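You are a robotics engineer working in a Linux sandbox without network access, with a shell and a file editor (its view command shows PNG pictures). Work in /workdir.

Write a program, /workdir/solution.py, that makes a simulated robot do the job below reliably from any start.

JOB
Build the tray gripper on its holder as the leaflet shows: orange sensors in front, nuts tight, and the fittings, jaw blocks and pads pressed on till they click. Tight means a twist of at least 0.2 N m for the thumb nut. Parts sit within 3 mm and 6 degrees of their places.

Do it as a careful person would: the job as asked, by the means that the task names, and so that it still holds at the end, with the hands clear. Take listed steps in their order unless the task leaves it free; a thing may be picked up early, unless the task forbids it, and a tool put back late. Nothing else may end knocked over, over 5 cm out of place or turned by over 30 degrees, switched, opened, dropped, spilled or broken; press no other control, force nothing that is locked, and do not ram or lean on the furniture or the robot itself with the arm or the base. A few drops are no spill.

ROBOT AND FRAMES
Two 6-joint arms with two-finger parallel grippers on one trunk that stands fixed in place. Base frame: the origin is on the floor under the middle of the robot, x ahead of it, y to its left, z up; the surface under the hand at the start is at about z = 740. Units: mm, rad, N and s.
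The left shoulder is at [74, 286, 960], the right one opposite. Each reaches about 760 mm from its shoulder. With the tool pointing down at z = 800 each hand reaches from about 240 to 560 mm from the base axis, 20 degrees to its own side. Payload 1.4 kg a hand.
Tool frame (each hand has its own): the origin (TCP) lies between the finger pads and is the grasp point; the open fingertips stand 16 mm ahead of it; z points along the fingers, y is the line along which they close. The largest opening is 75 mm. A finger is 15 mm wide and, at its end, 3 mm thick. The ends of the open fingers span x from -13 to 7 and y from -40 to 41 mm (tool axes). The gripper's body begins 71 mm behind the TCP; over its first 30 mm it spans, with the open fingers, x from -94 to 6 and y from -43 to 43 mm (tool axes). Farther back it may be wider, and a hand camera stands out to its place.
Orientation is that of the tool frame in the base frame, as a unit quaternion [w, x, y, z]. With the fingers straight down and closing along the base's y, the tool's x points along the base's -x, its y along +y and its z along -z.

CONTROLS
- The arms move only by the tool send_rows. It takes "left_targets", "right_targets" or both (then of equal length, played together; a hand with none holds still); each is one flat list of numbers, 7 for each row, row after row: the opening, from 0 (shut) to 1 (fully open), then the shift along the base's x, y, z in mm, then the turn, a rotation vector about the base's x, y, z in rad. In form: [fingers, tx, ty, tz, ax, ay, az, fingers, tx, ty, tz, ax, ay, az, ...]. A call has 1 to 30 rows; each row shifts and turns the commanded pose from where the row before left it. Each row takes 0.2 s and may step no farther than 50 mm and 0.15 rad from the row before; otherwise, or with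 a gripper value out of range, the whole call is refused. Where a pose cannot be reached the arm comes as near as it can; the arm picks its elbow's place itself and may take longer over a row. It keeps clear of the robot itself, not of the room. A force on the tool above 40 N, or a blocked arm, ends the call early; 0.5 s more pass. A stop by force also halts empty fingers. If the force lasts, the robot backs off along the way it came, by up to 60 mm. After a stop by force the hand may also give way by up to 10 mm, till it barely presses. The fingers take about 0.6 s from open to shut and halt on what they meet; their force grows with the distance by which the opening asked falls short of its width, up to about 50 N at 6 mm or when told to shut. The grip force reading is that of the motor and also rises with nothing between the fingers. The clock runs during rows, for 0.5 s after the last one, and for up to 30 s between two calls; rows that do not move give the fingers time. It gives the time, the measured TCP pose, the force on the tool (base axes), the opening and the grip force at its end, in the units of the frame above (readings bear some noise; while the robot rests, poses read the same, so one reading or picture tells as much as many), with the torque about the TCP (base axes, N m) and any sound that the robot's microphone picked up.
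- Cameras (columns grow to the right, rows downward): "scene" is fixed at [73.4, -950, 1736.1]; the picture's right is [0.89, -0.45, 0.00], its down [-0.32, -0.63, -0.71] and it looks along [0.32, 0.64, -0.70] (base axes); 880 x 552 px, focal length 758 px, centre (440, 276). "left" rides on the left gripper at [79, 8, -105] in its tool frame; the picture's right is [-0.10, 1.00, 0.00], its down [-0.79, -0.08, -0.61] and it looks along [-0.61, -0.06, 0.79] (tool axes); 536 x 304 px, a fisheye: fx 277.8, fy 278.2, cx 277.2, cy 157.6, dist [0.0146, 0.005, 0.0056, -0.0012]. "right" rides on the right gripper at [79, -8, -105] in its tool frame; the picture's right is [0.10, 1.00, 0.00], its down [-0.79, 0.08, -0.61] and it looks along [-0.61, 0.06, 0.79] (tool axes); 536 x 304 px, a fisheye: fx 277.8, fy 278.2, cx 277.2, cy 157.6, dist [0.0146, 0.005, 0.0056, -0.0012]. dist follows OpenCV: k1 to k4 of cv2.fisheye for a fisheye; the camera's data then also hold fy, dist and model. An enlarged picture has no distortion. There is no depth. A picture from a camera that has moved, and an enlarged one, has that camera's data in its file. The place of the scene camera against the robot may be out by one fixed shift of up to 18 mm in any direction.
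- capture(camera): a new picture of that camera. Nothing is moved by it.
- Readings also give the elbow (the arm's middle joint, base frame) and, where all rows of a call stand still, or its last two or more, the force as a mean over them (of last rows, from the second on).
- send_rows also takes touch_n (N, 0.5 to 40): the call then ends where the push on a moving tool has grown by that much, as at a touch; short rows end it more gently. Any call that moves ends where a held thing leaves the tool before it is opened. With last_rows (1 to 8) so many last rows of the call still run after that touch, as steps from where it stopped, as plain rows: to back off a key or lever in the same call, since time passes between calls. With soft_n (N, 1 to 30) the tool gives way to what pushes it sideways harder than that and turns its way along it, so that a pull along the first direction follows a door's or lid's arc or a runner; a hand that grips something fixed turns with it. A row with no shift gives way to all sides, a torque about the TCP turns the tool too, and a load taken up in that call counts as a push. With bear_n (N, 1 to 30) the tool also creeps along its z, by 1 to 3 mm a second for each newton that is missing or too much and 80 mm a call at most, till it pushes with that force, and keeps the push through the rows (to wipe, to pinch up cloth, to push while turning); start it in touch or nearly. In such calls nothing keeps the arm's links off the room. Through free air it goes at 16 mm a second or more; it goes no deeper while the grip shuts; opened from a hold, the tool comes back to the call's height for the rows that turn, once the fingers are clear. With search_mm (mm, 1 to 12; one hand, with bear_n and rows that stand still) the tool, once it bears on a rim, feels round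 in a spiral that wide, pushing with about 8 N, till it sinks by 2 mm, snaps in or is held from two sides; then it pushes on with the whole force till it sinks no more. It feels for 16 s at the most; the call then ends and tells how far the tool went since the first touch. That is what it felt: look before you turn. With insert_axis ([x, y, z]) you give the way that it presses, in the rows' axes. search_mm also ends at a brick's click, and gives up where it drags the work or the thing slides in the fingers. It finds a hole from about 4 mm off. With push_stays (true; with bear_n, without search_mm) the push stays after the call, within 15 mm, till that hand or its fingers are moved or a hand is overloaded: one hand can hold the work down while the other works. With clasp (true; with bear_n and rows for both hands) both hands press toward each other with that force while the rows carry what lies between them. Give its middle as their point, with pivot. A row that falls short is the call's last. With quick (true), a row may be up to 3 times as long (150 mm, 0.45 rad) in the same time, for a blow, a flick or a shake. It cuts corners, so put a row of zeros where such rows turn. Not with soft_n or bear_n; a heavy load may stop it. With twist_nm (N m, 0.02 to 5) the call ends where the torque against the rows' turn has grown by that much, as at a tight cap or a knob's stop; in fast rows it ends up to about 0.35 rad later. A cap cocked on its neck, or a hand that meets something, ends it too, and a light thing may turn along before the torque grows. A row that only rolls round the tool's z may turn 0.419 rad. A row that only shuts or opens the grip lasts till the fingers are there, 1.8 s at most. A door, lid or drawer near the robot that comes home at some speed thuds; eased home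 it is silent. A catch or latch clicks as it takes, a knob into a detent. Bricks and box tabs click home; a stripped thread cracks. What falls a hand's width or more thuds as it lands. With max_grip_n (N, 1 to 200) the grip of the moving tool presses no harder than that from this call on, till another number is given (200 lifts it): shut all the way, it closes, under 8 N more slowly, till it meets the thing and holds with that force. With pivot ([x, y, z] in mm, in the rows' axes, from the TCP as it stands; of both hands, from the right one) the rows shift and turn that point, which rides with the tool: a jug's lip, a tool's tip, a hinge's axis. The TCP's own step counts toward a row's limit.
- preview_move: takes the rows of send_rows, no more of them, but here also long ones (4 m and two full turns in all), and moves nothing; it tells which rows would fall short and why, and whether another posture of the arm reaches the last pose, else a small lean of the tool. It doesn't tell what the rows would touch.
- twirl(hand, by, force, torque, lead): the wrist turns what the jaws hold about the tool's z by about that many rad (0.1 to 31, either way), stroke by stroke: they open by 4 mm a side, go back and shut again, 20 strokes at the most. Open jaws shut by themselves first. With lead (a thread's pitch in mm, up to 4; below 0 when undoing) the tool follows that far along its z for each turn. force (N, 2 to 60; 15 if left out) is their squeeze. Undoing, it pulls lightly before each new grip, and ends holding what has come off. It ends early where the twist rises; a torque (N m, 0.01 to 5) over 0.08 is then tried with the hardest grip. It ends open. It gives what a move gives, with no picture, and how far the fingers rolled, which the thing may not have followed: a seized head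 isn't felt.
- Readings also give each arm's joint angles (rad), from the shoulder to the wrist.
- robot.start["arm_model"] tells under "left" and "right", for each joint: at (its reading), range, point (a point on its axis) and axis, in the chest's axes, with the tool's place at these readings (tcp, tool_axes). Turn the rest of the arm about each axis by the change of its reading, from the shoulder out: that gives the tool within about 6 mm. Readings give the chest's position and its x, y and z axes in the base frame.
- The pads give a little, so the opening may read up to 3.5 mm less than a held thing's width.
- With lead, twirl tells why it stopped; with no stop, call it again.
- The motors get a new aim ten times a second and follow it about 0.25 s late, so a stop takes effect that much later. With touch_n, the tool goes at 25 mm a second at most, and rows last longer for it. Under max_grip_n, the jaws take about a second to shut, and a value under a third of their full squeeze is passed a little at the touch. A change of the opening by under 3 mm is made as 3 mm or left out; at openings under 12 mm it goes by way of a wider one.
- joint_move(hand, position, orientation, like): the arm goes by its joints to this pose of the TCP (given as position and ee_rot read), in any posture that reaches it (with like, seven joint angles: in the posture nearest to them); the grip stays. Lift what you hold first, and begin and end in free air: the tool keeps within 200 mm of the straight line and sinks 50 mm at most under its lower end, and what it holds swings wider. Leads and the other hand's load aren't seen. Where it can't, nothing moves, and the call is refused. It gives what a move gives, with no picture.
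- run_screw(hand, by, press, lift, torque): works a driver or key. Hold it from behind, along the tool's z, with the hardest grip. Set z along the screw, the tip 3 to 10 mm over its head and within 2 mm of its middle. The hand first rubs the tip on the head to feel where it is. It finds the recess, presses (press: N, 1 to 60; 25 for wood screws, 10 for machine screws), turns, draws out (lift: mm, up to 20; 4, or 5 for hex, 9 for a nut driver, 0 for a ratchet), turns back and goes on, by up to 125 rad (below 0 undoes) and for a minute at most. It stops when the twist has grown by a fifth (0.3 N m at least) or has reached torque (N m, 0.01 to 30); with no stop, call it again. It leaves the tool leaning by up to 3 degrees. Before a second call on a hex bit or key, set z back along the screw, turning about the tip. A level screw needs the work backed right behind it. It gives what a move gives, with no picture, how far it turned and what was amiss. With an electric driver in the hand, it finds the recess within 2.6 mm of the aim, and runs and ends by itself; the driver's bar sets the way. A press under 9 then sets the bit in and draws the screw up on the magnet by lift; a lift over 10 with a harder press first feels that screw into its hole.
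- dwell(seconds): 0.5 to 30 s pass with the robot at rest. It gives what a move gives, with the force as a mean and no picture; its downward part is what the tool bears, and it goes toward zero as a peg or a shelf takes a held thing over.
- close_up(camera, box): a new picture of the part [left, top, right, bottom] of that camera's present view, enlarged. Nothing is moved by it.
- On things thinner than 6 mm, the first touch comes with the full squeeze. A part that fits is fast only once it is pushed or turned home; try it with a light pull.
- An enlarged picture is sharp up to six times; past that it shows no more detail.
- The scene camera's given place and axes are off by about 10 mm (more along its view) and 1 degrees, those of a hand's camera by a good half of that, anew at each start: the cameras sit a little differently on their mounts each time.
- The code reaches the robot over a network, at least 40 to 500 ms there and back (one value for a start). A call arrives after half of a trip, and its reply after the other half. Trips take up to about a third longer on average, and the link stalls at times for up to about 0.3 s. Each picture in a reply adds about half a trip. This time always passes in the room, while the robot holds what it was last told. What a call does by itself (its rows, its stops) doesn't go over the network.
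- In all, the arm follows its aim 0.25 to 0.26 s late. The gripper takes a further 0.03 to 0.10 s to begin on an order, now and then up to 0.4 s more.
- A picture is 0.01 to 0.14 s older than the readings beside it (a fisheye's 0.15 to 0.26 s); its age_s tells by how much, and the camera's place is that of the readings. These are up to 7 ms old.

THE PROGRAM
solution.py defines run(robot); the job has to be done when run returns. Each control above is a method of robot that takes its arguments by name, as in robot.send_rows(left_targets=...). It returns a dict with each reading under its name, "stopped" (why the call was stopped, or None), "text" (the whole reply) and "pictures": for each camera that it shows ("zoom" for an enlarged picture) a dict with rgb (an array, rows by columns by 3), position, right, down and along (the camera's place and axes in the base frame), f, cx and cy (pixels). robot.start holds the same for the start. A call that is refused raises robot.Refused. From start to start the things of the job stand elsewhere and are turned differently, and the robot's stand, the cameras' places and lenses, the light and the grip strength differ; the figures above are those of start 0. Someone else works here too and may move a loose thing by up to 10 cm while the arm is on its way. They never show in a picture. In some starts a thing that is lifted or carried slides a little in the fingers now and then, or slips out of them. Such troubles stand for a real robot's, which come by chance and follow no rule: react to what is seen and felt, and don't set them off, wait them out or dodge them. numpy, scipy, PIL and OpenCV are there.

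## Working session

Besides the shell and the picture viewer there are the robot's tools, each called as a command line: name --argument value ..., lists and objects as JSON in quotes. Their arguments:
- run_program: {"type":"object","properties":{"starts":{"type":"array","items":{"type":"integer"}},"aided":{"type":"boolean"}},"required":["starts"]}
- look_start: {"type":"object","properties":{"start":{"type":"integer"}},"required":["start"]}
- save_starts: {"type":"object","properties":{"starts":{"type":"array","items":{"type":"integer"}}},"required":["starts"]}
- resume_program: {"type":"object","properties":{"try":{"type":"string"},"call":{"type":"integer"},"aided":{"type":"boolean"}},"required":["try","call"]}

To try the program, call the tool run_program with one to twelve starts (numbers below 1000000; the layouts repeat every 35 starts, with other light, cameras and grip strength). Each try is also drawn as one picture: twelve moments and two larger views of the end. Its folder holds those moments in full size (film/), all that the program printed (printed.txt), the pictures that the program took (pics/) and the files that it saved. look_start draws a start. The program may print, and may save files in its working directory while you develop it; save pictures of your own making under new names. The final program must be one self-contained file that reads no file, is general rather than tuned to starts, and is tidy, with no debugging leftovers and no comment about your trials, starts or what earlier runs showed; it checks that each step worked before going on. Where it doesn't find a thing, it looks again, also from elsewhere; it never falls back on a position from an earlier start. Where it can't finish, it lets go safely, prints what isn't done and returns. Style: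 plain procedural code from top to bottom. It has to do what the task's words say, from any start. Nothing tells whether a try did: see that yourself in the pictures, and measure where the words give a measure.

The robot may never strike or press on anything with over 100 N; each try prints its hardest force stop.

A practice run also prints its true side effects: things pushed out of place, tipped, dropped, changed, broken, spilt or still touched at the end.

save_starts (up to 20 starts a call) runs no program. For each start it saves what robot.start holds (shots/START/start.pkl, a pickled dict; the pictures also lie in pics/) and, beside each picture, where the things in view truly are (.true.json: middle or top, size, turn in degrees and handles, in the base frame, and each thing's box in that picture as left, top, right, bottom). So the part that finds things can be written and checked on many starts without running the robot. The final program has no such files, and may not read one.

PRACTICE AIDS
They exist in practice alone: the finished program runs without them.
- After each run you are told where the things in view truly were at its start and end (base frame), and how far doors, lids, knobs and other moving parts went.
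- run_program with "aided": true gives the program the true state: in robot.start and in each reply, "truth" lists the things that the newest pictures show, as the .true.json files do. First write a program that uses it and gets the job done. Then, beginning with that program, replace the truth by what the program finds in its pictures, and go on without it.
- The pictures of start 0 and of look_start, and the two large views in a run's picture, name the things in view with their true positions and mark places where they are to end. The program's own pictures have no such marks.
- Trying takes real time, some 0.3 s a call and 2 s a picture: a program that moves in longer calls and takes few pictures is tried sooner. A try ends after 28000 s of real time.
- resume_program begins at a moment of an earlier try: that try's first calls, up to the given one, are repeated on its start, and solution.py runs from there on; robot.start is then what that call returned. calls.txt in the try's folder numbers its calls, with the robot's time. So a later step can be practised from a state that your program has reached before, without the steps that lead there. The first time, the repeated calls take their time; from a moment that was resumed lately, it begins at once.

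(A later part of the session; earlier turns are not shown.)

```bash
cd /workdir; cat src/50_vision.py
```

```text
# ---------------------------------------------------------------------------------- pictures

def project(pic, points):
    """The pixels of points in the camera's frame."""
    xy, z = points[..., :2], points[..., 2:]
    if "dist" not in pic:
        return xy / np.maximum(z, 1) * pic["f"] + pic["centre"]
    r = length(xy)[..., None] + 1e-9
    angle = np.arctan2(r, z)
    return xy / r * angle * np.polyval([*pic["dist"][::-1], 1], angle * angle) * pic["f"] + pic["centre"]


def rays(pic, pixels):
    """The directions, in the camera's frame, in which pixels look."""
    xy = (pixels - pic["centre"]) / pic["f"]
    if "dist" not in pic:
        return unit(np.c_[xy, np.ones(len(xy))])
    r = angle = length(xy) + 1e-9
    for _ in range(4):
        angle = r / np.polyval([*pic["dist"][::-1], 1], angle * angle)
    return np.c_[xy * (np.sin(angle) / r)[:, None], np.cos(angle)]


def lens_of(data):
    lens = {"f": np.array([data["f"], data.get("fy", data["f"])]), "centre": np.array([data["cx"], data["cy"]]) - .5,
            "size": np.array(data["rgb"].shape[1::-1])}
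    return {**lens, "dist": np.array(data["dist"])} if data.get("model") == "fisheye" else lens


def camera_frame(data):
    return square_frame(np.array([data["right"], data["down"], data["along"]]).T, data["position"])


def colour_maps(arm, rgb):
    """Which pixels have which colour, judged against the table's green."""
    logs = np.log(cv2.GaussianBlur(rgb, (0, 0), 1.) + 4)
    a, b, level = logs[..., 0] - logs[..., 1], logs[..., 2] - logs[..., 1], logs.mean(2)
    table = (np.abs(a - arm["green"][0]) < .09) & (np.abs(b - arm["green"][1]) < .09) & (level > 3.4)
    if table.mean() > .08:
        arm["green"] = np.array([np.median(values[table]) for values in (a, b, level)])
    a, b, level = a - arm["green"][0] - .24, b - arm["green"][1] - .14, level - arm["green"][2]
    dull = (np.abs(a) < .3) & (np.abs(b) < .33)
    grey = dull & (a > -.14)
    dark = dull & (level < -.55) & ((a > -.14) | (level < -1.))
    return np.stack([(np.abs(a + .24) < .1) & (np.abs(b + .14) < .14) & ~dark, grey, dark, grey & (level > -.5),
                     (b > .2) & (a < -.1) | (b > .35), (b < -.45) & (a < .45), (b < -.4) & (a > .33),
                     (a > .5) & (b > -.45)], axis=-1).astype(np.float32)


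def edge_maps(smooth):
    """How surely an edge runs through each pixel, for eight directions."""
    gx, gy = (cv2.Sobel(smooth, cv2.CV_32F, *order) / 8 for order in ((1, 0), (0, 1)))
    xx, xy, yy = ((p * q).sum(2) for p, q in ((gx, gx), (gx, gy), (gy, gy)))
    noise = float(np.sqrt(np.median((xx + yy)[::4, ::4])))
    across = [np.sqrt(np.abs(xx * c * c + xy * (2 * c * s) + yy * s * s))
              for k in range(8) for c, s in [(float(np.cos(k * np.pi / 8)), float(np.sin(k * np.pi / 8)))]]
    sure = np.stack([np.maximum(across[k] - 1.5 * across[k - 4] - noise, 0) for k in range(8)], axis=-1)
    return sure / (sure + 2), noise


def coarser(edges, colours):
    """Maps of edges and colours at full size and halved five times."""
    maps = {"edges": [edges], "colours": [colours]}
    for _ in range(5):
        maps["edges"].append(cv2.GaussianBlur(cv2.dilate(maps["edges"][-1], np.ones((3, 3)))[::2, ::2], (3, 3), .7))
        maps["colours"].append(cv2.pyrDown(maps["colours"][-1]))
    return maps


def read_picture(arm, data):
    """Prepares a picture of an arm's camera, and takes over the arm's reading from it."""
    arm["read"] = camera_frame(data) @ inverse(arm["camera"]["base"])
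    rgb = np.asarray(data["rgb"], np.float32)
    smooth = cv2.GaussianBlur(16 * np.sqrt(rgb + 4), (0, 0), .8)
    edges, noise = edge_maps(smooth)
    return {**lens_of(data), **coarser(edges, colour_maps(arm, rgb)), "arm": arm, "smooth": smooth, "noise": noise,
            "hand": hand_shape(arm["gap"]), "other hand": hand_shape(other_arm(arm)["gap"])}


def inside(pic, pixels, border=3):
    return ((pixels > border) & (pixels < pic["size"] - 1 - border)).all(-1)


def look_up(maps, level, pixels, channels):
    values = maps[level]
    column, row = (np.clip(pixels[..., i] / 2 ** level + .5, 0, values.shape[1 - i] - 1).astype(int) for i in (0, 1))
    return values[row, column, channels]


def unblocked(eye, points, blockers, shrink=.3):
    """What share of the way from the eye to each point is free."""
    share = np.ones(len(points))
    for body, T in blockers:
        start, way = apply(inverse(T), eye), (points - eye) @ T[:3, :3]
        t = np.clip(way @ (body["middle"] - start) / (way * way).sum(1), 0, share)
        near = np.flatnonzero(length(start + t[:, None] * way - body["middle"]) < body["radius"] - shrink)
        for planes in body["planes"] if len(near) else ():
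            rate = way[near] @ planes[:, :3].T + 1e-9
            t = -(planes[:, :3] @ start + planes[:, 3] + shrink) / rate
            enter, leave = np.where(rate < 0, t, 0).max(1).clip(0), np.where(rate > 0, t, 1).min(1)
            share[near] = np.minimum(share[near], np.where(enter < leave, enter, 1))
    return share


def hidden(eye, points, blockers, shrink=.3):
    """Which points cannot be seen from the eye."""
    return unblocked(eye, points, blockers, shrink) < 1


def outline(body, eye):
    """The edge points of a shape that face the eye, with their directions."""
    edges = body["edges"]
    sight = unit(eye - edges[:, :3])
    rows = [edges[np.maximum((sight * edges[:, 6:9]).sum(1), (sight * edges[:, 9:]).sum(1)) > .04, :6]]
    for foot, top, radius in ((r[:3], r[3:6], r[6]) for r in body["rods"]):
        axis, count = unit(top - foot), int(np.clip(length(top - foot) / 1.5, 3, 14))
        away = eye - foot - axis * ((eye - foot) @ axis)
        cosine = radius / length(away)
        for side in (-1, 1) if length(away) > .2 * length(eye - foot) and cosine < 1 else ():
            out = cosine * unit(away) + side * np.sqrt(1 - cosine ** 2) * np.cross(axis, unit(away))
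            points = foot + radius * out + np.outer((np.arange(count) + .5) / count, top - foot)
            rows.append(np.c_[points, np.tile(axis, (count, 1))])
    rows = np.vstack(rows)
    return rows[:, :3], rows[:, 3:]


def coloured(body, up):
    """The patches of a shape that have a known colour when that direction is up."""
    patches = body["patches"].copy()
    patches[(patches[:, 6] == METAL) & (patches[:, 3:6] @ up > .78), 6] = GREY
    return patches[patches[:, 6] < METAL]


def hands_in(pic):
    return [(pic["hand"], pose(pic["arm"])), (pic["other hand"], pose(other_arm(pic["arm"])))]


def in_view(pic, body, C, blockers):
    """The edge points (with directions) and the patches of a shape, at C from the camera, that the picture shows."""
    camera = pose(pic["arm"]["camera"])
    T, eye = camera @ C, inverse(C)[:3, 3]
    points, directions = outline(body, eye)
    patches = coloured(body, T[2, :3])
    patches = patches[(unit(eye - patches[:, :3]) * patches[:, 3:6]).sum(1) > .2]
    every = np.vstack([points, patches[:, :3]])
    seen = inside(pic, project(pic, apply(C, every))) & (apply(C, every)[:, 2] > 10)
    seen[seen] = ~hidden(camera[:3, 3], apply(T, every[seen]), blockers + [(body, T)])
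    if body is not pic["hand"]:
        seen[seen] = ~hidden(camera[:3, 3], apply(T, every[seen]), hands_in(pic), -.7)
    return points[seen[:len(points)]], directions[seen[:len(points)]], patches[seen[len(points):]]


def image_edges(pic, C, points, directions):
    """The pixels of edge points, their normals, and how the pixels move with a twist of the thing."""
    pixels = project(pic, apply(C, points))
    slopes = np.stack([project(pic, apply(C, points + .01 * e)) - pixels for e in (X, Y, Z)], axis=-1) / .01
    along = unit((slopes @ directions[:, :, None])[..., 0])
    moves = np.concatenate([slopes, np.cross(points[:, None], slopes)], axis=-1)
    return pixels, along[:, ::-1] * [-1, 1], moves


def turns_of(normals):
    """Which of the eight edge maps goes with each normal."""
    return np.round(np.arctan2(normals[:, 1], normals[:, 0]) * 8 / np.pi).astype(int) % 8


def search(pic, C, covariance, points, directions, patches):
    """The twist at which edges and colours agree best, found by a swarm that narrows step by step,
    and over how many pixels it was sought."""
    random = world["random"]
    keep = random.permutation(len(points))[:110]
    points, directions, patches = points[keep], directions[keep], patches[random.permutation(len(patches))[:50]]
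    _, normals, moves = image_edges(pic, C, points, directions)
    stiffness, prior = np.einsum("nij,nik->jk", moves, moves) / len(points), np.linalg.inv(covariance)
    scale = reach = np.sqrt(np.trace(stiffness @ covariance))
    every, turns, colours = np.vstack([points, patches[:, :3]]), turns_of(normals), patches[:, 6].astype(int)
    swarm = 1.4 * random.standard_normal((900, 6)) @ np.linalg.cholesky(covariance).T
    swarm[:300] *= random.random((300, 1))
    while True:
        scale *= .55
        level = int(np.clip(np.log2(scale / 1.3), 0, 5))
        pixels = project(pic, apply(C @ twist(swarm), every))
        score = look_up(pic["edges"], level, pixels[:, :len(points)], turns).mean(1) - .002 * (swarm @ prior * swarm).sum(1)
        if len(patches):
            score += .6 * look_up(pic["colours"], max(level - 1, 0), pixels[:, len(points):], colours).sum(1) / (len(patches) + 2)
        best = swarm[np.argsort(-score)[:25]]
        if scale < 1.2:
            return best[0], reach
        jitter = np.linalg.cholesky(np.linalg.inv(2 * prior + stiffness / (.4 * scale) ** 2))
        swarm = np.vstack([best, best[(25 * random.random(275) ** 2).astype(int)] + random.standard_normal((275, 6)) @ jitter.T])


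def edge_peaks(pic, pixels, normals, reach):
    """Where, along each normal, the picture has edges, and how strong they are."""
    steps = np.arange(-reach - 1, reach + 1.01, .5)
    profile = 0
    for aside in (-1.5, 0, 1.5):
        at = (pixels[:, None] + steps[:, None] * normals[:, None] + aside * normals[:, None, ::-1] * [1, -1]).astype(np.float32)
        profile = profile + cv2.remap(pic["smooth"], at[..., 0], at[..., 1], cv2.INTER_CUBIC, borderMode=cv2.BORDER_REPLICATE) / 3
    slope = length(profile[:, 2:] - profile[:, :-2])
    before, here, after = slope[:, :-2], slope[:, 1:-1], slope[:, 2:]
    peak = (here >= before) & (here > after) & (here > .8 + 1.5 * pic["noise"])
    return steps[2:-2] + .25 * (before - after) / np.minimum(before - 2 * here + after, -1e-6), np.where(peak, np.minimum(here, 20), 0)


def match(pic, body, start, covariance, blockers):
    """Fits a shape to a picture, from the frame start in the camera's. None if too little of it is in view."""
    view = in_view(pic, body, start, blockers)
    if len(view[0]) < 12:
        return None
    covariance = covariance + spread(body["middle"], .1, .1)
    change, reach = search(pic, start, covariance, *view)
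    C = start @ twist(change)
    points, directions, patches = in_view(pic, body, C, blockers)
    if len(points) < 12:
        return None
    distance = length(apply(C, points.mean(0)))
    blur = max(.55, .12 * pic["f"][0] / distance)
    prior, rows = np.linalg.inv(4 * covariance), np.arange(len(points))
    for width in (3 * blur, 2 * blur, 1.3 * blur, blur):
        pixels, normals, moves = image_edges(pic, C, points, directions)
        offsets, strengths = edge_peaks(pic, pixels, normals, np.ceil(2.5 * width))
        J, step, so_far = np.einsum("ni,nij->nj", normals, moves), np.zeros(6), untwist(inverse(start) @ C)
        for _ in range(3):
            chosen = (strengths / (1 + ((offsets - (J @ step)[:, None]) / width) ** 2)).argmax(1)
            found, offset = strengths[rows, chosen] > 0, offsets[rows, chosen]
            weights = found / (1 + ((offset - J @ step) / width) ** 2) ** 2 / (2 * blur) ** 2
            weight = J.T @ (J * weights[:, None])
            step = np.linalg.solve(weight + prior, J.T @ (weights * offset) - prior @ so_far)
        C = C @ twist(step)
    hits = found & (np.abs(offset - J @ step) < 1.5 * blur)
    agree = look_up(pic["colours"], 0, project(pic, apply(C, patches[:, :3])), patches[:, 6].astype(int))

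    # The flanks of a lying dowel mirror the table. A grey stripe of its size is as good as its outline.
    beside = pixels + normals * np.sign(((pixels - pixels.mean(0)) * normals).sum(1))[:, None] * 2 * pic["f"][0] / distance
    stripe = (body is SHAPES["dowel"] and len(agree) > 14 and agree.mean() > .9
              and look_up(pic["colours"], 0, beside, GREY).mean() < .25)

    # The shape itself is not exact, which limits what one picture can tell.
    size, slack = np.sqrt(points.var(0).sum()), .06 + .25 * distance / pic["f"][0]
    sight = unit(inverse(C)[:3, 3] - points.mean(0))
    floor = spread(points.mean(0), slack, 1.5 * slack / size / DEG)
    floor[:3, :3] += np.outer(sight, sight) * (distance * slack / size) ** 2
    damping = np.linalg.inv(np.eye(6) + weight @ floor)
    weight, pull = damping @ weight, damping @ (J.T @ (weights * (offset - J @ step)))
    off = pull + weight @ untwist(inverse(start) @ C)
    surprise = off @ np.linalg.pinv(weight + weight @ covariance @ weight, 1e-9, True) @ off
    return {"C": C, "weight": (weight + weight.T) / 2, "pull": pull, "surprise": surprise, "count": len(points),
            "edges": max(hits.mean(), .88 * stripe), "colours": (agree.sum() + 1) / (len(agree) + 1), "reach": reach,
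            "scale": distance / pic["f"][0]}


def convincing(fit, edges=.5):
    """Whether a fit finds well over that share of its edges: the more so, the wider it was sought.
    Where very many edges are there, glare or shade may hide the colours."""
    if fit is None or fit["count"] * (fit["edges"] - .3) < 5:
        return False
    luck, sure = 2 * np.log2(max(fit["reach"] / 2, 1)), fit["count"] * (fit["edges"] - .75)
    return (fit["count"] * (fit["edges"] - edges) > luck
            and (fit["count"] * (fit["edges"] - .55) > luck + 16 or fit["colours"] > (.35 if sure > 4 else .6)))


def merit(fit, T=np.eye(4)):
    """How well a fit of a thing at T explains the picture; upright is the more likely."""
    return fit["count"] * (fit["edges"] - .5) + 15 * fit["colours"] + 3 * T[2, 2] if fit else -np.inf


def try_fit(pic, thing, at=slice(0), doubt=np.zeros((0, 0))):
    """Fits a thing where it is thought to be; doubt is a further covariance of the errors at."""
    C, H = relation(thing, pic["arm"]["camera"])
    return match(pic, SHAPES[thing["kind"]], C, H @ world["P"] @ H.T + H[:, at] @ doubt @ H[:, at].T, bodies(but=[thing]))


def accept(pic, thing, fit):
    correct_relation(thing, pic["arm"]["camera"], fit["C"], fit["weight"], fit["pull"])
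    thing["seen"] = world["pictures"]


def observe(pic, thing, doubts=(), at=None, edges=.5):
    """Takes in what a picture shows of a thing, even if its place (or the errors at) changed by one of these covariances."""
    fit, at, change = try_fit(pic, thing), at or thing["at"], 0.
    for doubt in doubts:
        plausible = convincing(fit, edges) and fit["surprise"] < 14
        if plausible and fit["edges"] > .85:
            break
        other = try_fit(pic, thing, at, doubt)
        if convincing(other, edges) and (merit(other) - merit(fit)) / (2 + .04 * other["count"]) > (1 if plausible else -1):
            fit, change = other, doubt
    if not convincing(fit, edges) or fit["surprise"] > 30:
        return False
    world["P"][at, at] += change
    accept(pic, thing, fit)
    return True


def observe_fingers(pic):
    """The fingers in the picture tell how the camera sits on the hand."""
    arm = pic["arm"]
    C, H = relation(arm, arm["camera"])
    load = [(SHAPES[arm["holds"]["kind"]], pose(arm["holds"]))] if arm["holds"] else []
    fit = match(pic, pic["hand"], C, H @ world["P"] @ H.T, load)
    if not convincing(fit, .6):
        return False
    accept(pic, arm, fit)
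    return True


def take_bearings(pic, but=()):
    """Takes in the things that stand firm in a picture, the largest first."""
    view, count = inverse(pose(pic["arm"]["camera"])), 0
    for thing in sorted(things(), key=lambda t: (t["kind"] not in FIXTURES, -SHAPES[t["kind"]]["radius"])):
        body = SHAPES[thing["kind"]]
        if thing["kind"] == "leaflet" or any(thing is b for b in but) or thing["on"] and thing["on"]["kind"] == "hand":
            continue
        corners = apply(view @ pose(thing), body["edges"][::4, :3])
        large = body["radius"] * pic["f"][0] / length(corners.mean(0)) > 30
        if count < 5 and large and (inside(pic, project(pic, corners)) & (corners[:, 2] > 10)).mean() > .25:
            count += observe(pic, thing, [] if count else [np.diag(16 * WOBBLE ** 2)], wobble_of(pic["arm"]), .63)
    return count


# ---------------------------------------------------------------------------------- finding things

def forget_the_gone(pic):
    """Gives up the places of loose parts where the picture shows the bare table instead."""
    for thing in loose_things():
        C = relation(thing, pic["arm"]["camera"])[0]
        patches = in_view(pic, SHAPES[thing["kind"]], C, bodies(but=[thing]))[2]
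        green = look_up(pic["colours"], 0, project(pic, apply(C, patches[:, :3])), GREEN)
        if thing.get("seen") != world["pictures"] and length(C[:3, 3]) < 400 and green.sum() > 2 + .45 * len(green):
            forget(thing)


def table_points(pic, pixels, height=0.):
    """Where the rays of pixels meet a level at that height over the table."""
    camera = pose(pic["arm"]["camera"])
    way = rays(pic, pixels) @ camera[:3, :3].T
    return camera[:3, 3] + way * ((TABLE + height - camera[2, 3]) / np.minimum(way[:, 2], -.05))[:, None]


def note_table(pic):
    """Takes in where a whole view shows the table's top."""
    camera, points = pose(pic["arm"]["camera"]), TABLE_GRID * [1, 1, 0] + TABLE * Z
    pixels = project(pic, apply(inverse(camera), points))
    shown = inside(pic, pixels) & (length(points - camera[:3, 3]) < 650) & ~hidden(camera[:3, 3], points, bodies() + hands_in(pic))
    world["green"] += shown * (2 * look_up(pic["colours"], 0, pixels, GREEN) - 1)


def pixel_grid(pic):
    """Every fourth pixel of every fourth row."""
    return np.stack(np.meshgrid(*(np.arange(1.5, size, 4.) for size in pic["size"])), axis=-1).reshape(-1, 2)


def full_size(pic, values):
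    """A map of all pixels from the values at pixel_grid."""
    values = values.reshape(-1, len(np.arange(1.5, pic["size"][0], 4.))).astype(np.float32)
    return cv2.resize(values, tuple(map(int, pic["size"])), interpolation=cv2.INTER_NEAREST)


def open_pixels(pic):
    """A mask of the pixels in which no known thing shows (1), and which also lie on the table nearby (2)."""
    points, eye = table_points(pic, pixel_grid(pic)), pose(pic["arm"]["camera"])[:3, 3]
    free = ~(hidden(eye, points, bodies(), -3.) | hidden(eye, points, hands_in(pic), -2.))
    free = cv2.erode(full_size(pic, free * (1 + (length(points - eye) < 600))), np.ones((3, 3))).astype(np.uint8)
    green, top = cv2.erode((pic["colours"][0][..., GREEN] > 0).astype(np.uint8), np.ones((5, 5))), np.ones_like(free)
    if green.any():
        cv2.fillConvexPoly(top, cv2.convexHull(cv2.findNonZero(green)), 2)
    return np.minimum(free, top)


def blobs(pic, mask):
    """The connected spots of a mask, largest first: their pixels and their area on the table."""
    count, labels, stats, centres = cv2.connectedComponentsWithStats(mask.astype(np.uint8))
    scales = length(table_points(pic, centres, 15) - pose(pic["arm"]["camera"])[:3, 3]) / pic["f"][0]
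    areas = stats[:, 4] * scales ** 2
    return [(np.argwhere(labels == i)[:, ::-1].astype(float), areas[i])
            for i in np.argsort(-areas) if i and stats[i, 4] >= 6 and areas[i] > 8]


def guess(pic, kind, rest, pixels, area, free):
    """Lays a thing on a spot in many ways, and gives the frame whose colours agree best, with their share."""
    body, random = FILLED.get(kind, SHAPES[kind]), world["random"]
    base = resting(kind, rest)
    patches = coloured(body, base[2, :3])
    points, normals, colours = apply(base, patches[:, :3]), patches[:, 3:6] @ base[:3, :3].T, patches[:, 6].astype(int)
    colours[(colours == GREY) & (kind != "holder")] = KINDS[kind]["colour"] if kind in ("head", "plate") else GREY
    seeds = points[(colours == KINDS[kind]["colour"]) & (normals[:, 2] > -.1)]
    count = int(np.clip(2 * area, 600, 2500))
    seeds = seeds[random.integers(len(seeds), size=count)]
    yaws = about(Z, random.uniform(-1, 1, count) * (.3 if kind == "leaflet" else np.pi))
    targets = table_points(pic, pixels[random.integers(len(pixels), size=count)], seeds[:, 2] - TABLE)
    places = shift(targets) @ yaws @ shift(-seeds)
    keep = random.permutation(np.flatnonzero(normals[:, 2] > -.1))[:70]
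    view = inverse(pose(pic["arm"]["camera"])) @ places
    spots = apply(view, points[keep])
    facing = (unit(spots) * (normals[keep] @ np.swapaxes(view[:, :3, :3], 1, 2))).sum(-1) < -.2
    at = project(pic, spots)
    known = (look_up([free[..., None]], 0, at, 0) > 0) & inside(pic, at)
    agree = np.where(known, look_up(pic["colours"], 0, at, colours[keep]), .5)
    share = (agree * facing).sum(1) / (facing.sum(1) + .2)
    return places[share.argmax()] @ base, share.max()


def stands_alone(pic, body, T, free):
    """The share of green round a thing's outline, as far as nothing known is there."""
    corners = project(pic, apply(inverse(pose(pic["arm"]["camera"])) @ T, body["corners"]))
    mask = np.zeros_like(free)
    cv2.fillConvexPoly(mask, cv2.convexHull(corners.round().astype(np.int32)), 1)
    around = (cv2.dilate(mask, np.ones((13, 13))) - cv2.dilate(mask, np.ones((5, 5)))) * (free > 0)
    return (pic["colours"][0][..., GREEN] * around).sum() / (around.sum() + 1e-9)


def has_room(pic, kind, T):
    """Whether a part at T is mostly within the picture and runs through nothing else."""
    points = apply(inverse(pose(pic["arm"]["camera"])) @ T, SHAPES[kind]["edges"][:, :3])
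    return inside(pic, project(pic, points)).mean() > .55 and room_for(kind, T, bodies()) > -4


def try_place(pic, thing, T, reach):
    """Fits a thing that may rest on the table within reach of T."""
    body = FILLED.get(thing["kind"], SHAPES[thing["kind"]])
    put(thing, None, T, np.eye(6))
    put(thing, None, T, play(thing, (60, 60, .3), (.3, .3, 12)))
    C, H = relation(thing, pic["arm"]["camera"])
    sight = unit(inverse(C)[:3, 3] - body["middle"])
    across = np.c_[np.eye(3) - np.outer(sight, sight), np.zeros((3, 3))] @ adjoint(shift(-body["middle"])) / reach
    covariance = np.linalg.inv(np.linalg.inv(H @ world["P"] @ H.T + 1e-9 * np.eye(6)) + across.T @ across)
    fit = match(pic, body, C, covariance, bodies(but=[thing]))
    thing["known"] = False
    if fit:
        level = np.c_[T[:2, :3], np.zeros((2, 3))]
        fit["pinned"] = np.linalg.eigvalsh(level @ fit["weight"] @ level.T)[0] > .1
        fit["T"] = T
    return fit


def settle(pic, thing, fit):
    """Makes a fit from try_place the thing's place."""
    put(thing, None, fit["T"], np.eye(6))
    loose = thing["kind"] not in FIXTURES
    put(thing, None, fit["T"], play(thing, (60, 60, .3 if loose else .1), (.3, .3, 30) if loose else (.05, .05, 30)))
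    accept(pic, thing, fit)
    attach(thing, None)
    for kind, T in KIT.get(thing["kind"], ()):
        part = next(t for t in world["things"] if t["kind"] == kind and not t["known"])
        sigma = {"plate": ((.4, .4, .1), (1.5, .3, .3)), "pin": ((.3, .3, .5), (1.2, .7, 0))}.get(kind, ((.25, .25, .1), (.7, .7, 0)))
        put(part, thing, T, spread(KINDS[kind]["travel"] / 2 * Z, *sigma))


def edges_found(pic, body, C, blockers):
    """Which of a shape's edge points in view have an edge of the picture close by."""
    pixels, normals, _ = image_edges(pic, C, *in_view(pic, body, C, blockers)[:2])
    return look_up(pic["edges"], 1, pixels, turns_of(normals)) > .25


def turn_over(pic, thing):
    """Changes a part's frame by a half turn if the picture is the better explained by that. Tells whether it did."""
    body, blockers = SHAPES[thing["kind"]], bodies(but=[thing])
    flips = [half_turn(thing["kind"], axis) for axis in FLIPS.get(thing["kind"], ())]
    fit = flips and match(pic, body, relation(thing, pic["arm"]["camera"])[0], spread(body["middle"], .4, .3), blockers)
    if not fit:
        return False
    merits = [(edges_found(pic, body, fit["C"] @ F, blockers) - .5).sum() + 3 * (pose(thing) @ F)[2, 2] for F in [np.eye(4)] + flips]
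    if max(merits) > merits[0] + 4:
        attach(thing, thing["on"], flips[np.argmax(merits[1:])])
    return max(merits) > merits[0] + 4


def identify(pic, thing, pixels, area, free):
    """The best way in which a spot can be that thing, or None."""
    kind, fits = thing["kind"], []
    body = FILLED.get(kind, SHAPES[kind])
    for rest in KINDS[kind]["rests"]:
        T, share = guess(pic, kind, rest, pixels, area, free)
        centre = apply(T, body["middle"] * (kind not in FIXTURES))
        for yaw in {"stand": (0, 90), "holder": (0, 180), "rack": (0, 180)}.get(kind, (0,)) if share > .65 else ():
            fits.append(try_place(pic, thing, shift(centre) @ about(Z, yaw * DEG) @ shift(-centre) @ T, 2 + .06 * body["radius"]))
    camera = pose(pic["arm"]["camera"])
    fits = [fit for fit in fits if convincing(fit) and fit["colours"] > .7 and fit["pinned"]
            and fit["edges"] > {"leaflet": .85, "stand": .52 + 18 / fit["count"]}.get(kind, .72 - world["lenience"] / 2)
            and (kind in FIXTURES or has_room(pic, kind, camera @ fit["C"]) and stands_alone(pic, body, camera @ fit["C"], free) > .6)]
    return max(fits, key=lambda fit: merit(fit, fit["T"]), default=None)


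SPOT_AREAS = {"holder": (200, 3e3), "rack": (20, 2e3), "block": (30, 600), "leaflet": (4e3, 1e6), "stand": (3e3, 4e4),
              "head": (1200, 3e4), "adapter": (2500, 3e4), "jaw": (700, 2e4), "nut": (200, 3e3), "pad": (400, 1.5e4),
              "buffer": (100, 1e3), "sensor": (60, 800), "fitting": (25, 400), "pin": (70, 600), "plate": (1500, 2e4),
              "dowel": (8, 400)}


def recognise(pic, kinds):
    """Looks in a picture for the things of these kinds whose place is not known. Gives the open pixels that are left."""
    free = open_pixels(pic)
    for kind in kinds:
        colour = pic["colours"][0][..., KINDS[kind]["colour"]] > 0
        tried = np.zeros(free.shape, bool)
        while thing := next((t for t in world["things"] if t["kind"] == kind and not t["known"]), None):
            low, high = SPOT_AREAS[kind]
            spot = next(((p, a) for p, a in blobs(pic, colour & ~tried & (free > 1)) if low < a < high), None)
            if spot is None:
                break
            fit = identify(pic, thing, *spot, free)
            if fit:
                settle(pic, thing, fit)
                turn_over(pic, thing)
                free = open_pixels(pic)
            else:
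                tried[tuple(spot[0].astype(int).T[::-1])] = True
    return free
```

```bash
cd /workdir; cat src/55_fallen.py; cat src/90_run.py
```

```text
# ---------------------------------------------------------------------------------- finding parts that fell

def what_is_new(pic):
    """The picture without the edges of all that is known, and with the distance of the known scene in each pixel."""
    camera, (width, height) = pose(pic["arm"]["camera"]), pic["size"]
    eye, points = camera[:3, 3], table_points(pic, pixel_grid(pic))
    busy = hands_in(pic) + [(SHAPES["leaflet"], pose(t)) for t in things("leaflet")] + [(SHELF, np.eye(4))]
    share = unblocked(eye, points, bodies() + hands_in(pic))
    known = unblocked(eye, points, busy, -2.5) < np.minimum(share + 1e-3, 1)
    depth = share * length(points - eye)
    known |= (depth > 550) | (within_table(eye + share[:, None] * (points - eye)) < -10)
    edges = pic["edges"][0] * (1 - cv2.dilate(full_size(pic, known), np.ones((5, 5))))[..., None]
    for thing in things():
        C = inverse(camera) @ pose(thing)
        points, directions, _ = in_view(pic, SHAPES[thing["kind"]], C, bodies(but=[thing]))
        if len(points):
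            strokes = project(pic, apply(C, np.stack([points - 3.5 * directions, points + 3.5 * directions], axis=1)))
            turns, kept = turns_of(image_edges(pic, C, points, directions)[1]), np.ones((8, height, width), np.uint8)
            thickness = int(3 + 2.5 * pic["f"][0] / length(apply(C, points.mean(0))))
            for k in range(8):
                cv2.polylines(kept[k], strokes[(turns - k + 1) % 8 < 3].round().astype(np.int32), False, 0, thickness)
            edges *= kept.transpose(1, 2, 0)
    return {**pic, **coarser(edges, pic["colours"][0]), "depth": [full_size(pic, depth)[..., None]]}


def attitudes(kind):
    """Many turns in which a part may lie after a fall, most of them near a way in which it can rest."""
    random, rests = world["random"], np.array(KINDS[kind]["rests"])
    count = 500 if KINDS[kind]["sides"] > 2 else 1500
    tilts = frame(turn(random.normal(size=(count, 3)) * random.choice([.05, .2, .5, 1.5], (count, 1))))
    return about(Z, random.uniform(0, 2 * np.pi, count)) @ tilts @ rests[random.integers(len(rests), size=count)]


def lay_on_edges(new, kind, attitude, ways, floors, turns):
    """Lays a part, turned like that, so that its outline runs through an edge pixel, for each of these pixels (its ray,
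    the point of the known scene behind it and its edge's turn). Gives the best score, with its frame."""
    body, random, camera = SHAPES[kind], world["random"], pose(new["arm"]["camera"])
    eye, T = camera[:3, 3], resting(kind, attitude, *floors[:, :2].mean(0))
    points, directions = outline(body, apply(inverse(T), eye))
    keep, patches = random.permutation(len(points))[:60], coloured(body, T[2, :3])
    patches = random.permutation(patches[(unit(apply(inverse(T), eye) - patches[:, :3]) * patches[:, 3:6]).sum(1) > .2])[:25]
    wanted = turns_of(image_edges(new, inverse(camera) @ T, points[keep], directions[keep])[1])
    every = apply(T, np.vstack([points[keep], patches[:, :3]]))
    chosen = every[((wanted == turns[:, None]) + random.random((len(turns), len(keep)))).argmax(1)]
    heights = chosen[:, 2] + (floors[:, 2] - TABLE) * (random.random(len(turns)) < .7)
    moves = eye + ways * ((heights - eye[2]) / np.minimum(ways[:, 2], -.05))[:, None] - chosen
    seen = apply(inverse(camera), every + moves[:, None])
    pixels, n = project(new, seen), len(keep)
    shown = inside(new, pixels) & (length(seen) < look_up(new["depth"], 0, pixels, 0) + 3)
    level = int(np.clip(np.log2(.08 * body["radius"] * new["f"][0] / length(seen[:, 0]).mean()), 0, 4))
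    edges = np.where(shown[:, :n], look_up(new["edges"], level, pixels[:, :n], wanted), .15)
    colours = np.where(shown[:, n:], look_up(new["colours"], max(level - 1, 0), pixels[:, n:], patches[:, 6].astype(int)), .4)
    scores = edges.mean(1) + .4 * (colours.sum(1) + 1) / (len(patches) + 2)
    return scores.max(), shift(moves[scores.argmax()]) @ T


def cast_about(new, kind):
    """Different frames at which a part would explain the new edges of a picture."""
    body, random, camera = SHAPES[kind], world["random"], pose(new["arm"]["camera"])
    strength, tinged = new["edges"][0].max(2), cv2.dilate(new["colours"][0][..., KINDS[kind]["colour"]], np.ones((7, 7)))
    odds = (strength ** 2 * (strength > .15) * (1 + 8 * tinged)).ravel().astype(float) + 1e-12
    rows, columns = np.unravel_index(random.choice(len(odds), 4000, p=odds / odds.sum()), strength.shape)
    ways = rays(new, np.c_[columns, rows]) @ camera[:3, :3].T
    floors, turns = camera[:3, 3] + ways * new["depth"][0][rows, columns], new["edges"][0][rows, columns].argmax(1)
    guesses, found = [], []
    for attitude in attitudes(kind):
        near = random.choice(np.argsort(length(floors - random.choice(floors)))[:random.integers(200, 4000)], 200)
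        guesses.append(lay_on_edges(new, kind, attitude, ways[near], floors[near], turns[near]))
    for _, T in sorted(guesses, key=lambda guess: -guess[0]):
        if len(found) < 24 and all(length(apply(T - U, body["middle"])) > .3 * body["radius"] or T[:3, 2] @ U[:3, 2] < .96 for U in found):
            found.append(T)
    return found


def room_for(kind, T, obstacles):
    """How far a part at the frames T keeps from the table and the obstacles."""
    return clearance(apply(T, np.vstack([SHAPES[kind]["edges"][:, :3], SHAPES[kind]["patches"][:, :3]])), 0., obstacles, 20)


def holes_for(kind):
    """Where a part may stick after a fall: in a fixture, or in the seat that is being worked on. Gives things and frames."""
    holes = [(fixture, pose(fixture) @ T) for fixture in things(*KIT) for part, T in KIT[fixture["kind"]] if part == kind]
    return holes + [(s["on"], pose(s["on"]) @ s["seat"]) for s in world["steps"] if s["kind"] == kind and "seat" in s and not s["part"]]


def support(kind, fit, sight):
    """Adds to a fit the frame near it, along the line of sight, at which the part touches something or sticks
    in a hole, and how far off that is."""
    for holder, home in holes_for(kind):
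        tip = inverse(home) @ fit["T"]
        if -3 < tip[2, 3] < KINDS[kind]["travel"] - 1.5 and length(tip[:2, 3]) < (12 if kind == "plate" else 5) and tip[2, 2] > .9:
            return fit.update(on=holder, off=0.)
    slides = np.arange(-12., 12.5)
    frames = shift(np.outer(slides, sight)) @ fit["T"]
    firm, every = (room_for(kind, frames, obstacles) for obstacles in (bodies(but=loose_things()), bodies()))
    off = np.abs(slides) + 3 * (np.maximum(-firm - .5, 0) + np.maximum(every - .5, 0))
    fit.update(on=None, off=off.min(), T=frames[off.argmin()])


def fallen_fits(pic, kind, starts):
    """Fits of a part that may lie anyhow in a picture, at these frames or at others, the best first."""
    body, new, camera = SHAPES[kind], what_is_new(pic), pose(pic["arm"]["camera"])
    homes = [T @ shift(share * KINDS[kind]["travel"] * Z) for _, T in holes_for(kind) for share in (0, .6)]
    fits = []
    for T in starts + homes + cast_about(new, kind):
        fit = match(new, body, inverse(camera) @ T, spread(body["middle"], .15 * body["radius"], 10), bodies())
        if fit and fit["edges"] > .4 and (fit := match(new, body, fit["C"], spread(body["middle"], .04 * body["radius"], 3), bodies())):
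            found = edges_found(new, body, fit["C"], bodies())
            fit.update(T=camera @ fit["C"], new=found.sum() / (len(found) + 1))
            support(kind, fit, unit(apply(fit["T"], body["middle"]) - camera[:3, 3]))
            fits.append(fit)
    fits = [f for f in fits if f["count"] > 20 and min(f["edges"], f["colours"] + .2, f["new"] + .1) > .6 and f["off"] < 25]
    return sorted(fits, key=lambda fit: .3 * fit["off"] / fit["scale"] - merit(fit) - 20 * fit["new"])


def find_fallen(pic, thing, starts):
    """Looks in a close-up for a part that may lie anyhow, and takes in its place. Tells whether it is there."""
    kind = thing["kind"]
    for fit in fallen_fits(pic, kind, starts):
        edges, new = fit["edges"] + world["lenience"], fit["new"] + world["lenience"]
        if (min(edges, new) > .72 and fit["count"] * (edges - .62) > 8 and fit["off"] < 8 + 6 * fit["scale"]
                and (fit["colours"] > .7 or fit["count"] * (edges - .75) > 14)):
            put(thing, None, fit["T"], np.eye(6))
            put(thing, None, fit["T"], play(thing, (10, 10, 3 if fit["on"] else 1), 12))
            accept(pic, thing, fit)
            attach(thing, fit["on"])
            turn_over(pic, thing)
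            for other in loose_things():
                if other is not thing and room_for(kind, pose(thing), [(SHAPES[other["kind"]], pose(other))]) < -5:
                    forget(other)
            return True
    return False


# ---------------------------------------------------------------------------------- the job

def begin(robot):
    """Sets up the estimate from the first readings and pictures."""
    world.clear()
    world.update(robot=robot, x=np.zeros(0), P=np.zeros((0, 0)), random=np.random.default_rng(0), pictures=0, clicks=0, grips={},
                 lenience=0., green=np.zeros(len(TABLE_GRID)),
                 unseen=np.where((np.abs(TABLE_GRID[:, 1]) < 520) & (TABLE_GRID[:, 0] < 740), 1, .1))
    world.update({hand: new_arm(hand) for hand in HANDS})
    note(robot.start)
    for hand in HANDS:
        arm, data = world[hand], robot.start["pictures"][hand]
        arm.update(camera=new_thing("camera"), lens=lens_of(data))
        put(arm["camera"], arm, inverse(arm["read"]) @ camera_frame(data), spread(np.zeros(3), (4, 4, 8), .65))
    world["things"] = [new_thing(kind) for kind in FIXTURES + tuple(step[0] for step in STEPS)]
    world["steps"] = [{"kind": kind, "place": place, "under": under, "part": None} for kind, place, under in STEPS]
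    for hand in HANDS:
        pic = read_picture(world[hand], robot.start["pictures"][hand])
        observe_fingers(pic)
        take_bearings(pic)
        recognise(pic, FIXTURES)
        note_table(pic)


def take_a_leg(step, thing, leg):
    """Takes a part to its seat, or a leg of its way there. Tells whether that went as planned."""
    if not take(thing, leg):
        return False
    if not leg["final"]:
        return set_down(leg["arm"], leg["target"])
    if install(leg["arm"], step) and make_fast(thing, step):
        step["part"], thing["done"] = thing, True
    return thing["done"]


def fit_part(step):
    """Brings a part to its seat, and tries again in other ways after a mishap. Tells whether it sits there."""
    kind, grips = step["kind"], grips_of(step["kind"])
    shunned, mishaps, world["lenience"] = np.zeros((2, len(grips["frames"]))), 0, 0.
    for _ in range(24):
        seek([kind], 20)
        choice = next_leg(step, shunned)
        loose = [t for t in candidates(kind) if t["on"] is None]
        if choice is None and not loose:
            return False
        if choice is None or mishaps >= 3 and choice[0]["on"] is None:
            mishaps = 0
            if not nudge(choice[0] if choice else loose[0]):
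                forget(choice[0] if choice else loose[0])
            continue
        thing, leg = choice
        worked = take_a_leg(step, thing, leg)
        if step["part"] or leg["arm"]["holds"] and not put_away(leg["arm"]):
            break
        if not worked:
            mishaps += leg["slack"] > 0
            world["lenience"] = min(world["lenience"] + .015, .1)
            shunned[HANDS.index(leg["arm"]["name"])] += 1.5 * (grips["frames"][:, :3, 2] @ leg["grip"][:3, 2] > .97)
    return step["part"] is not None


def build():
    """Goes through the leaflet's steps for as long as they succeed."""
    survey()
    for step in world["steps"] if things("holder") and len(things(*KIT)) == len(KIT) else ():
        if step["part"] is None:
            below = [s for s in world["steps"] if s["kind"] == step["under"]]
            under = min(below, key=lambda s: length(s["place"][:3, 3] - step["place"][:3, 3]), default=None)
            step["on"] = under["part"] if under else things("holder")[0]
            step["seat"] = inverse(under["place"]) @ step["place"] if under else step["place"]
            if not fit_part(step):
                break


def finish():
    """Puts down whatever is still held, takes the hands clear and says what is not done."""
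    for arm in (world[hand] for hand in HANDS):
        if arm["holds"]:
            put_away(arm)
        if not arm["parked"] and not travel(arm, None):
            back_off(arm)
    undone = [step["kind"] for step in world["steps"] if step["part"] is None]
    print("Not in place: " + ", ".join(undone) if undone else "The tray gripper is built.")


def run(robot):
    begin(robot)
    try:
        build()
    except robot.Refused as refusal:
        print("The robot refused a move:", refusal)
    finish()
```

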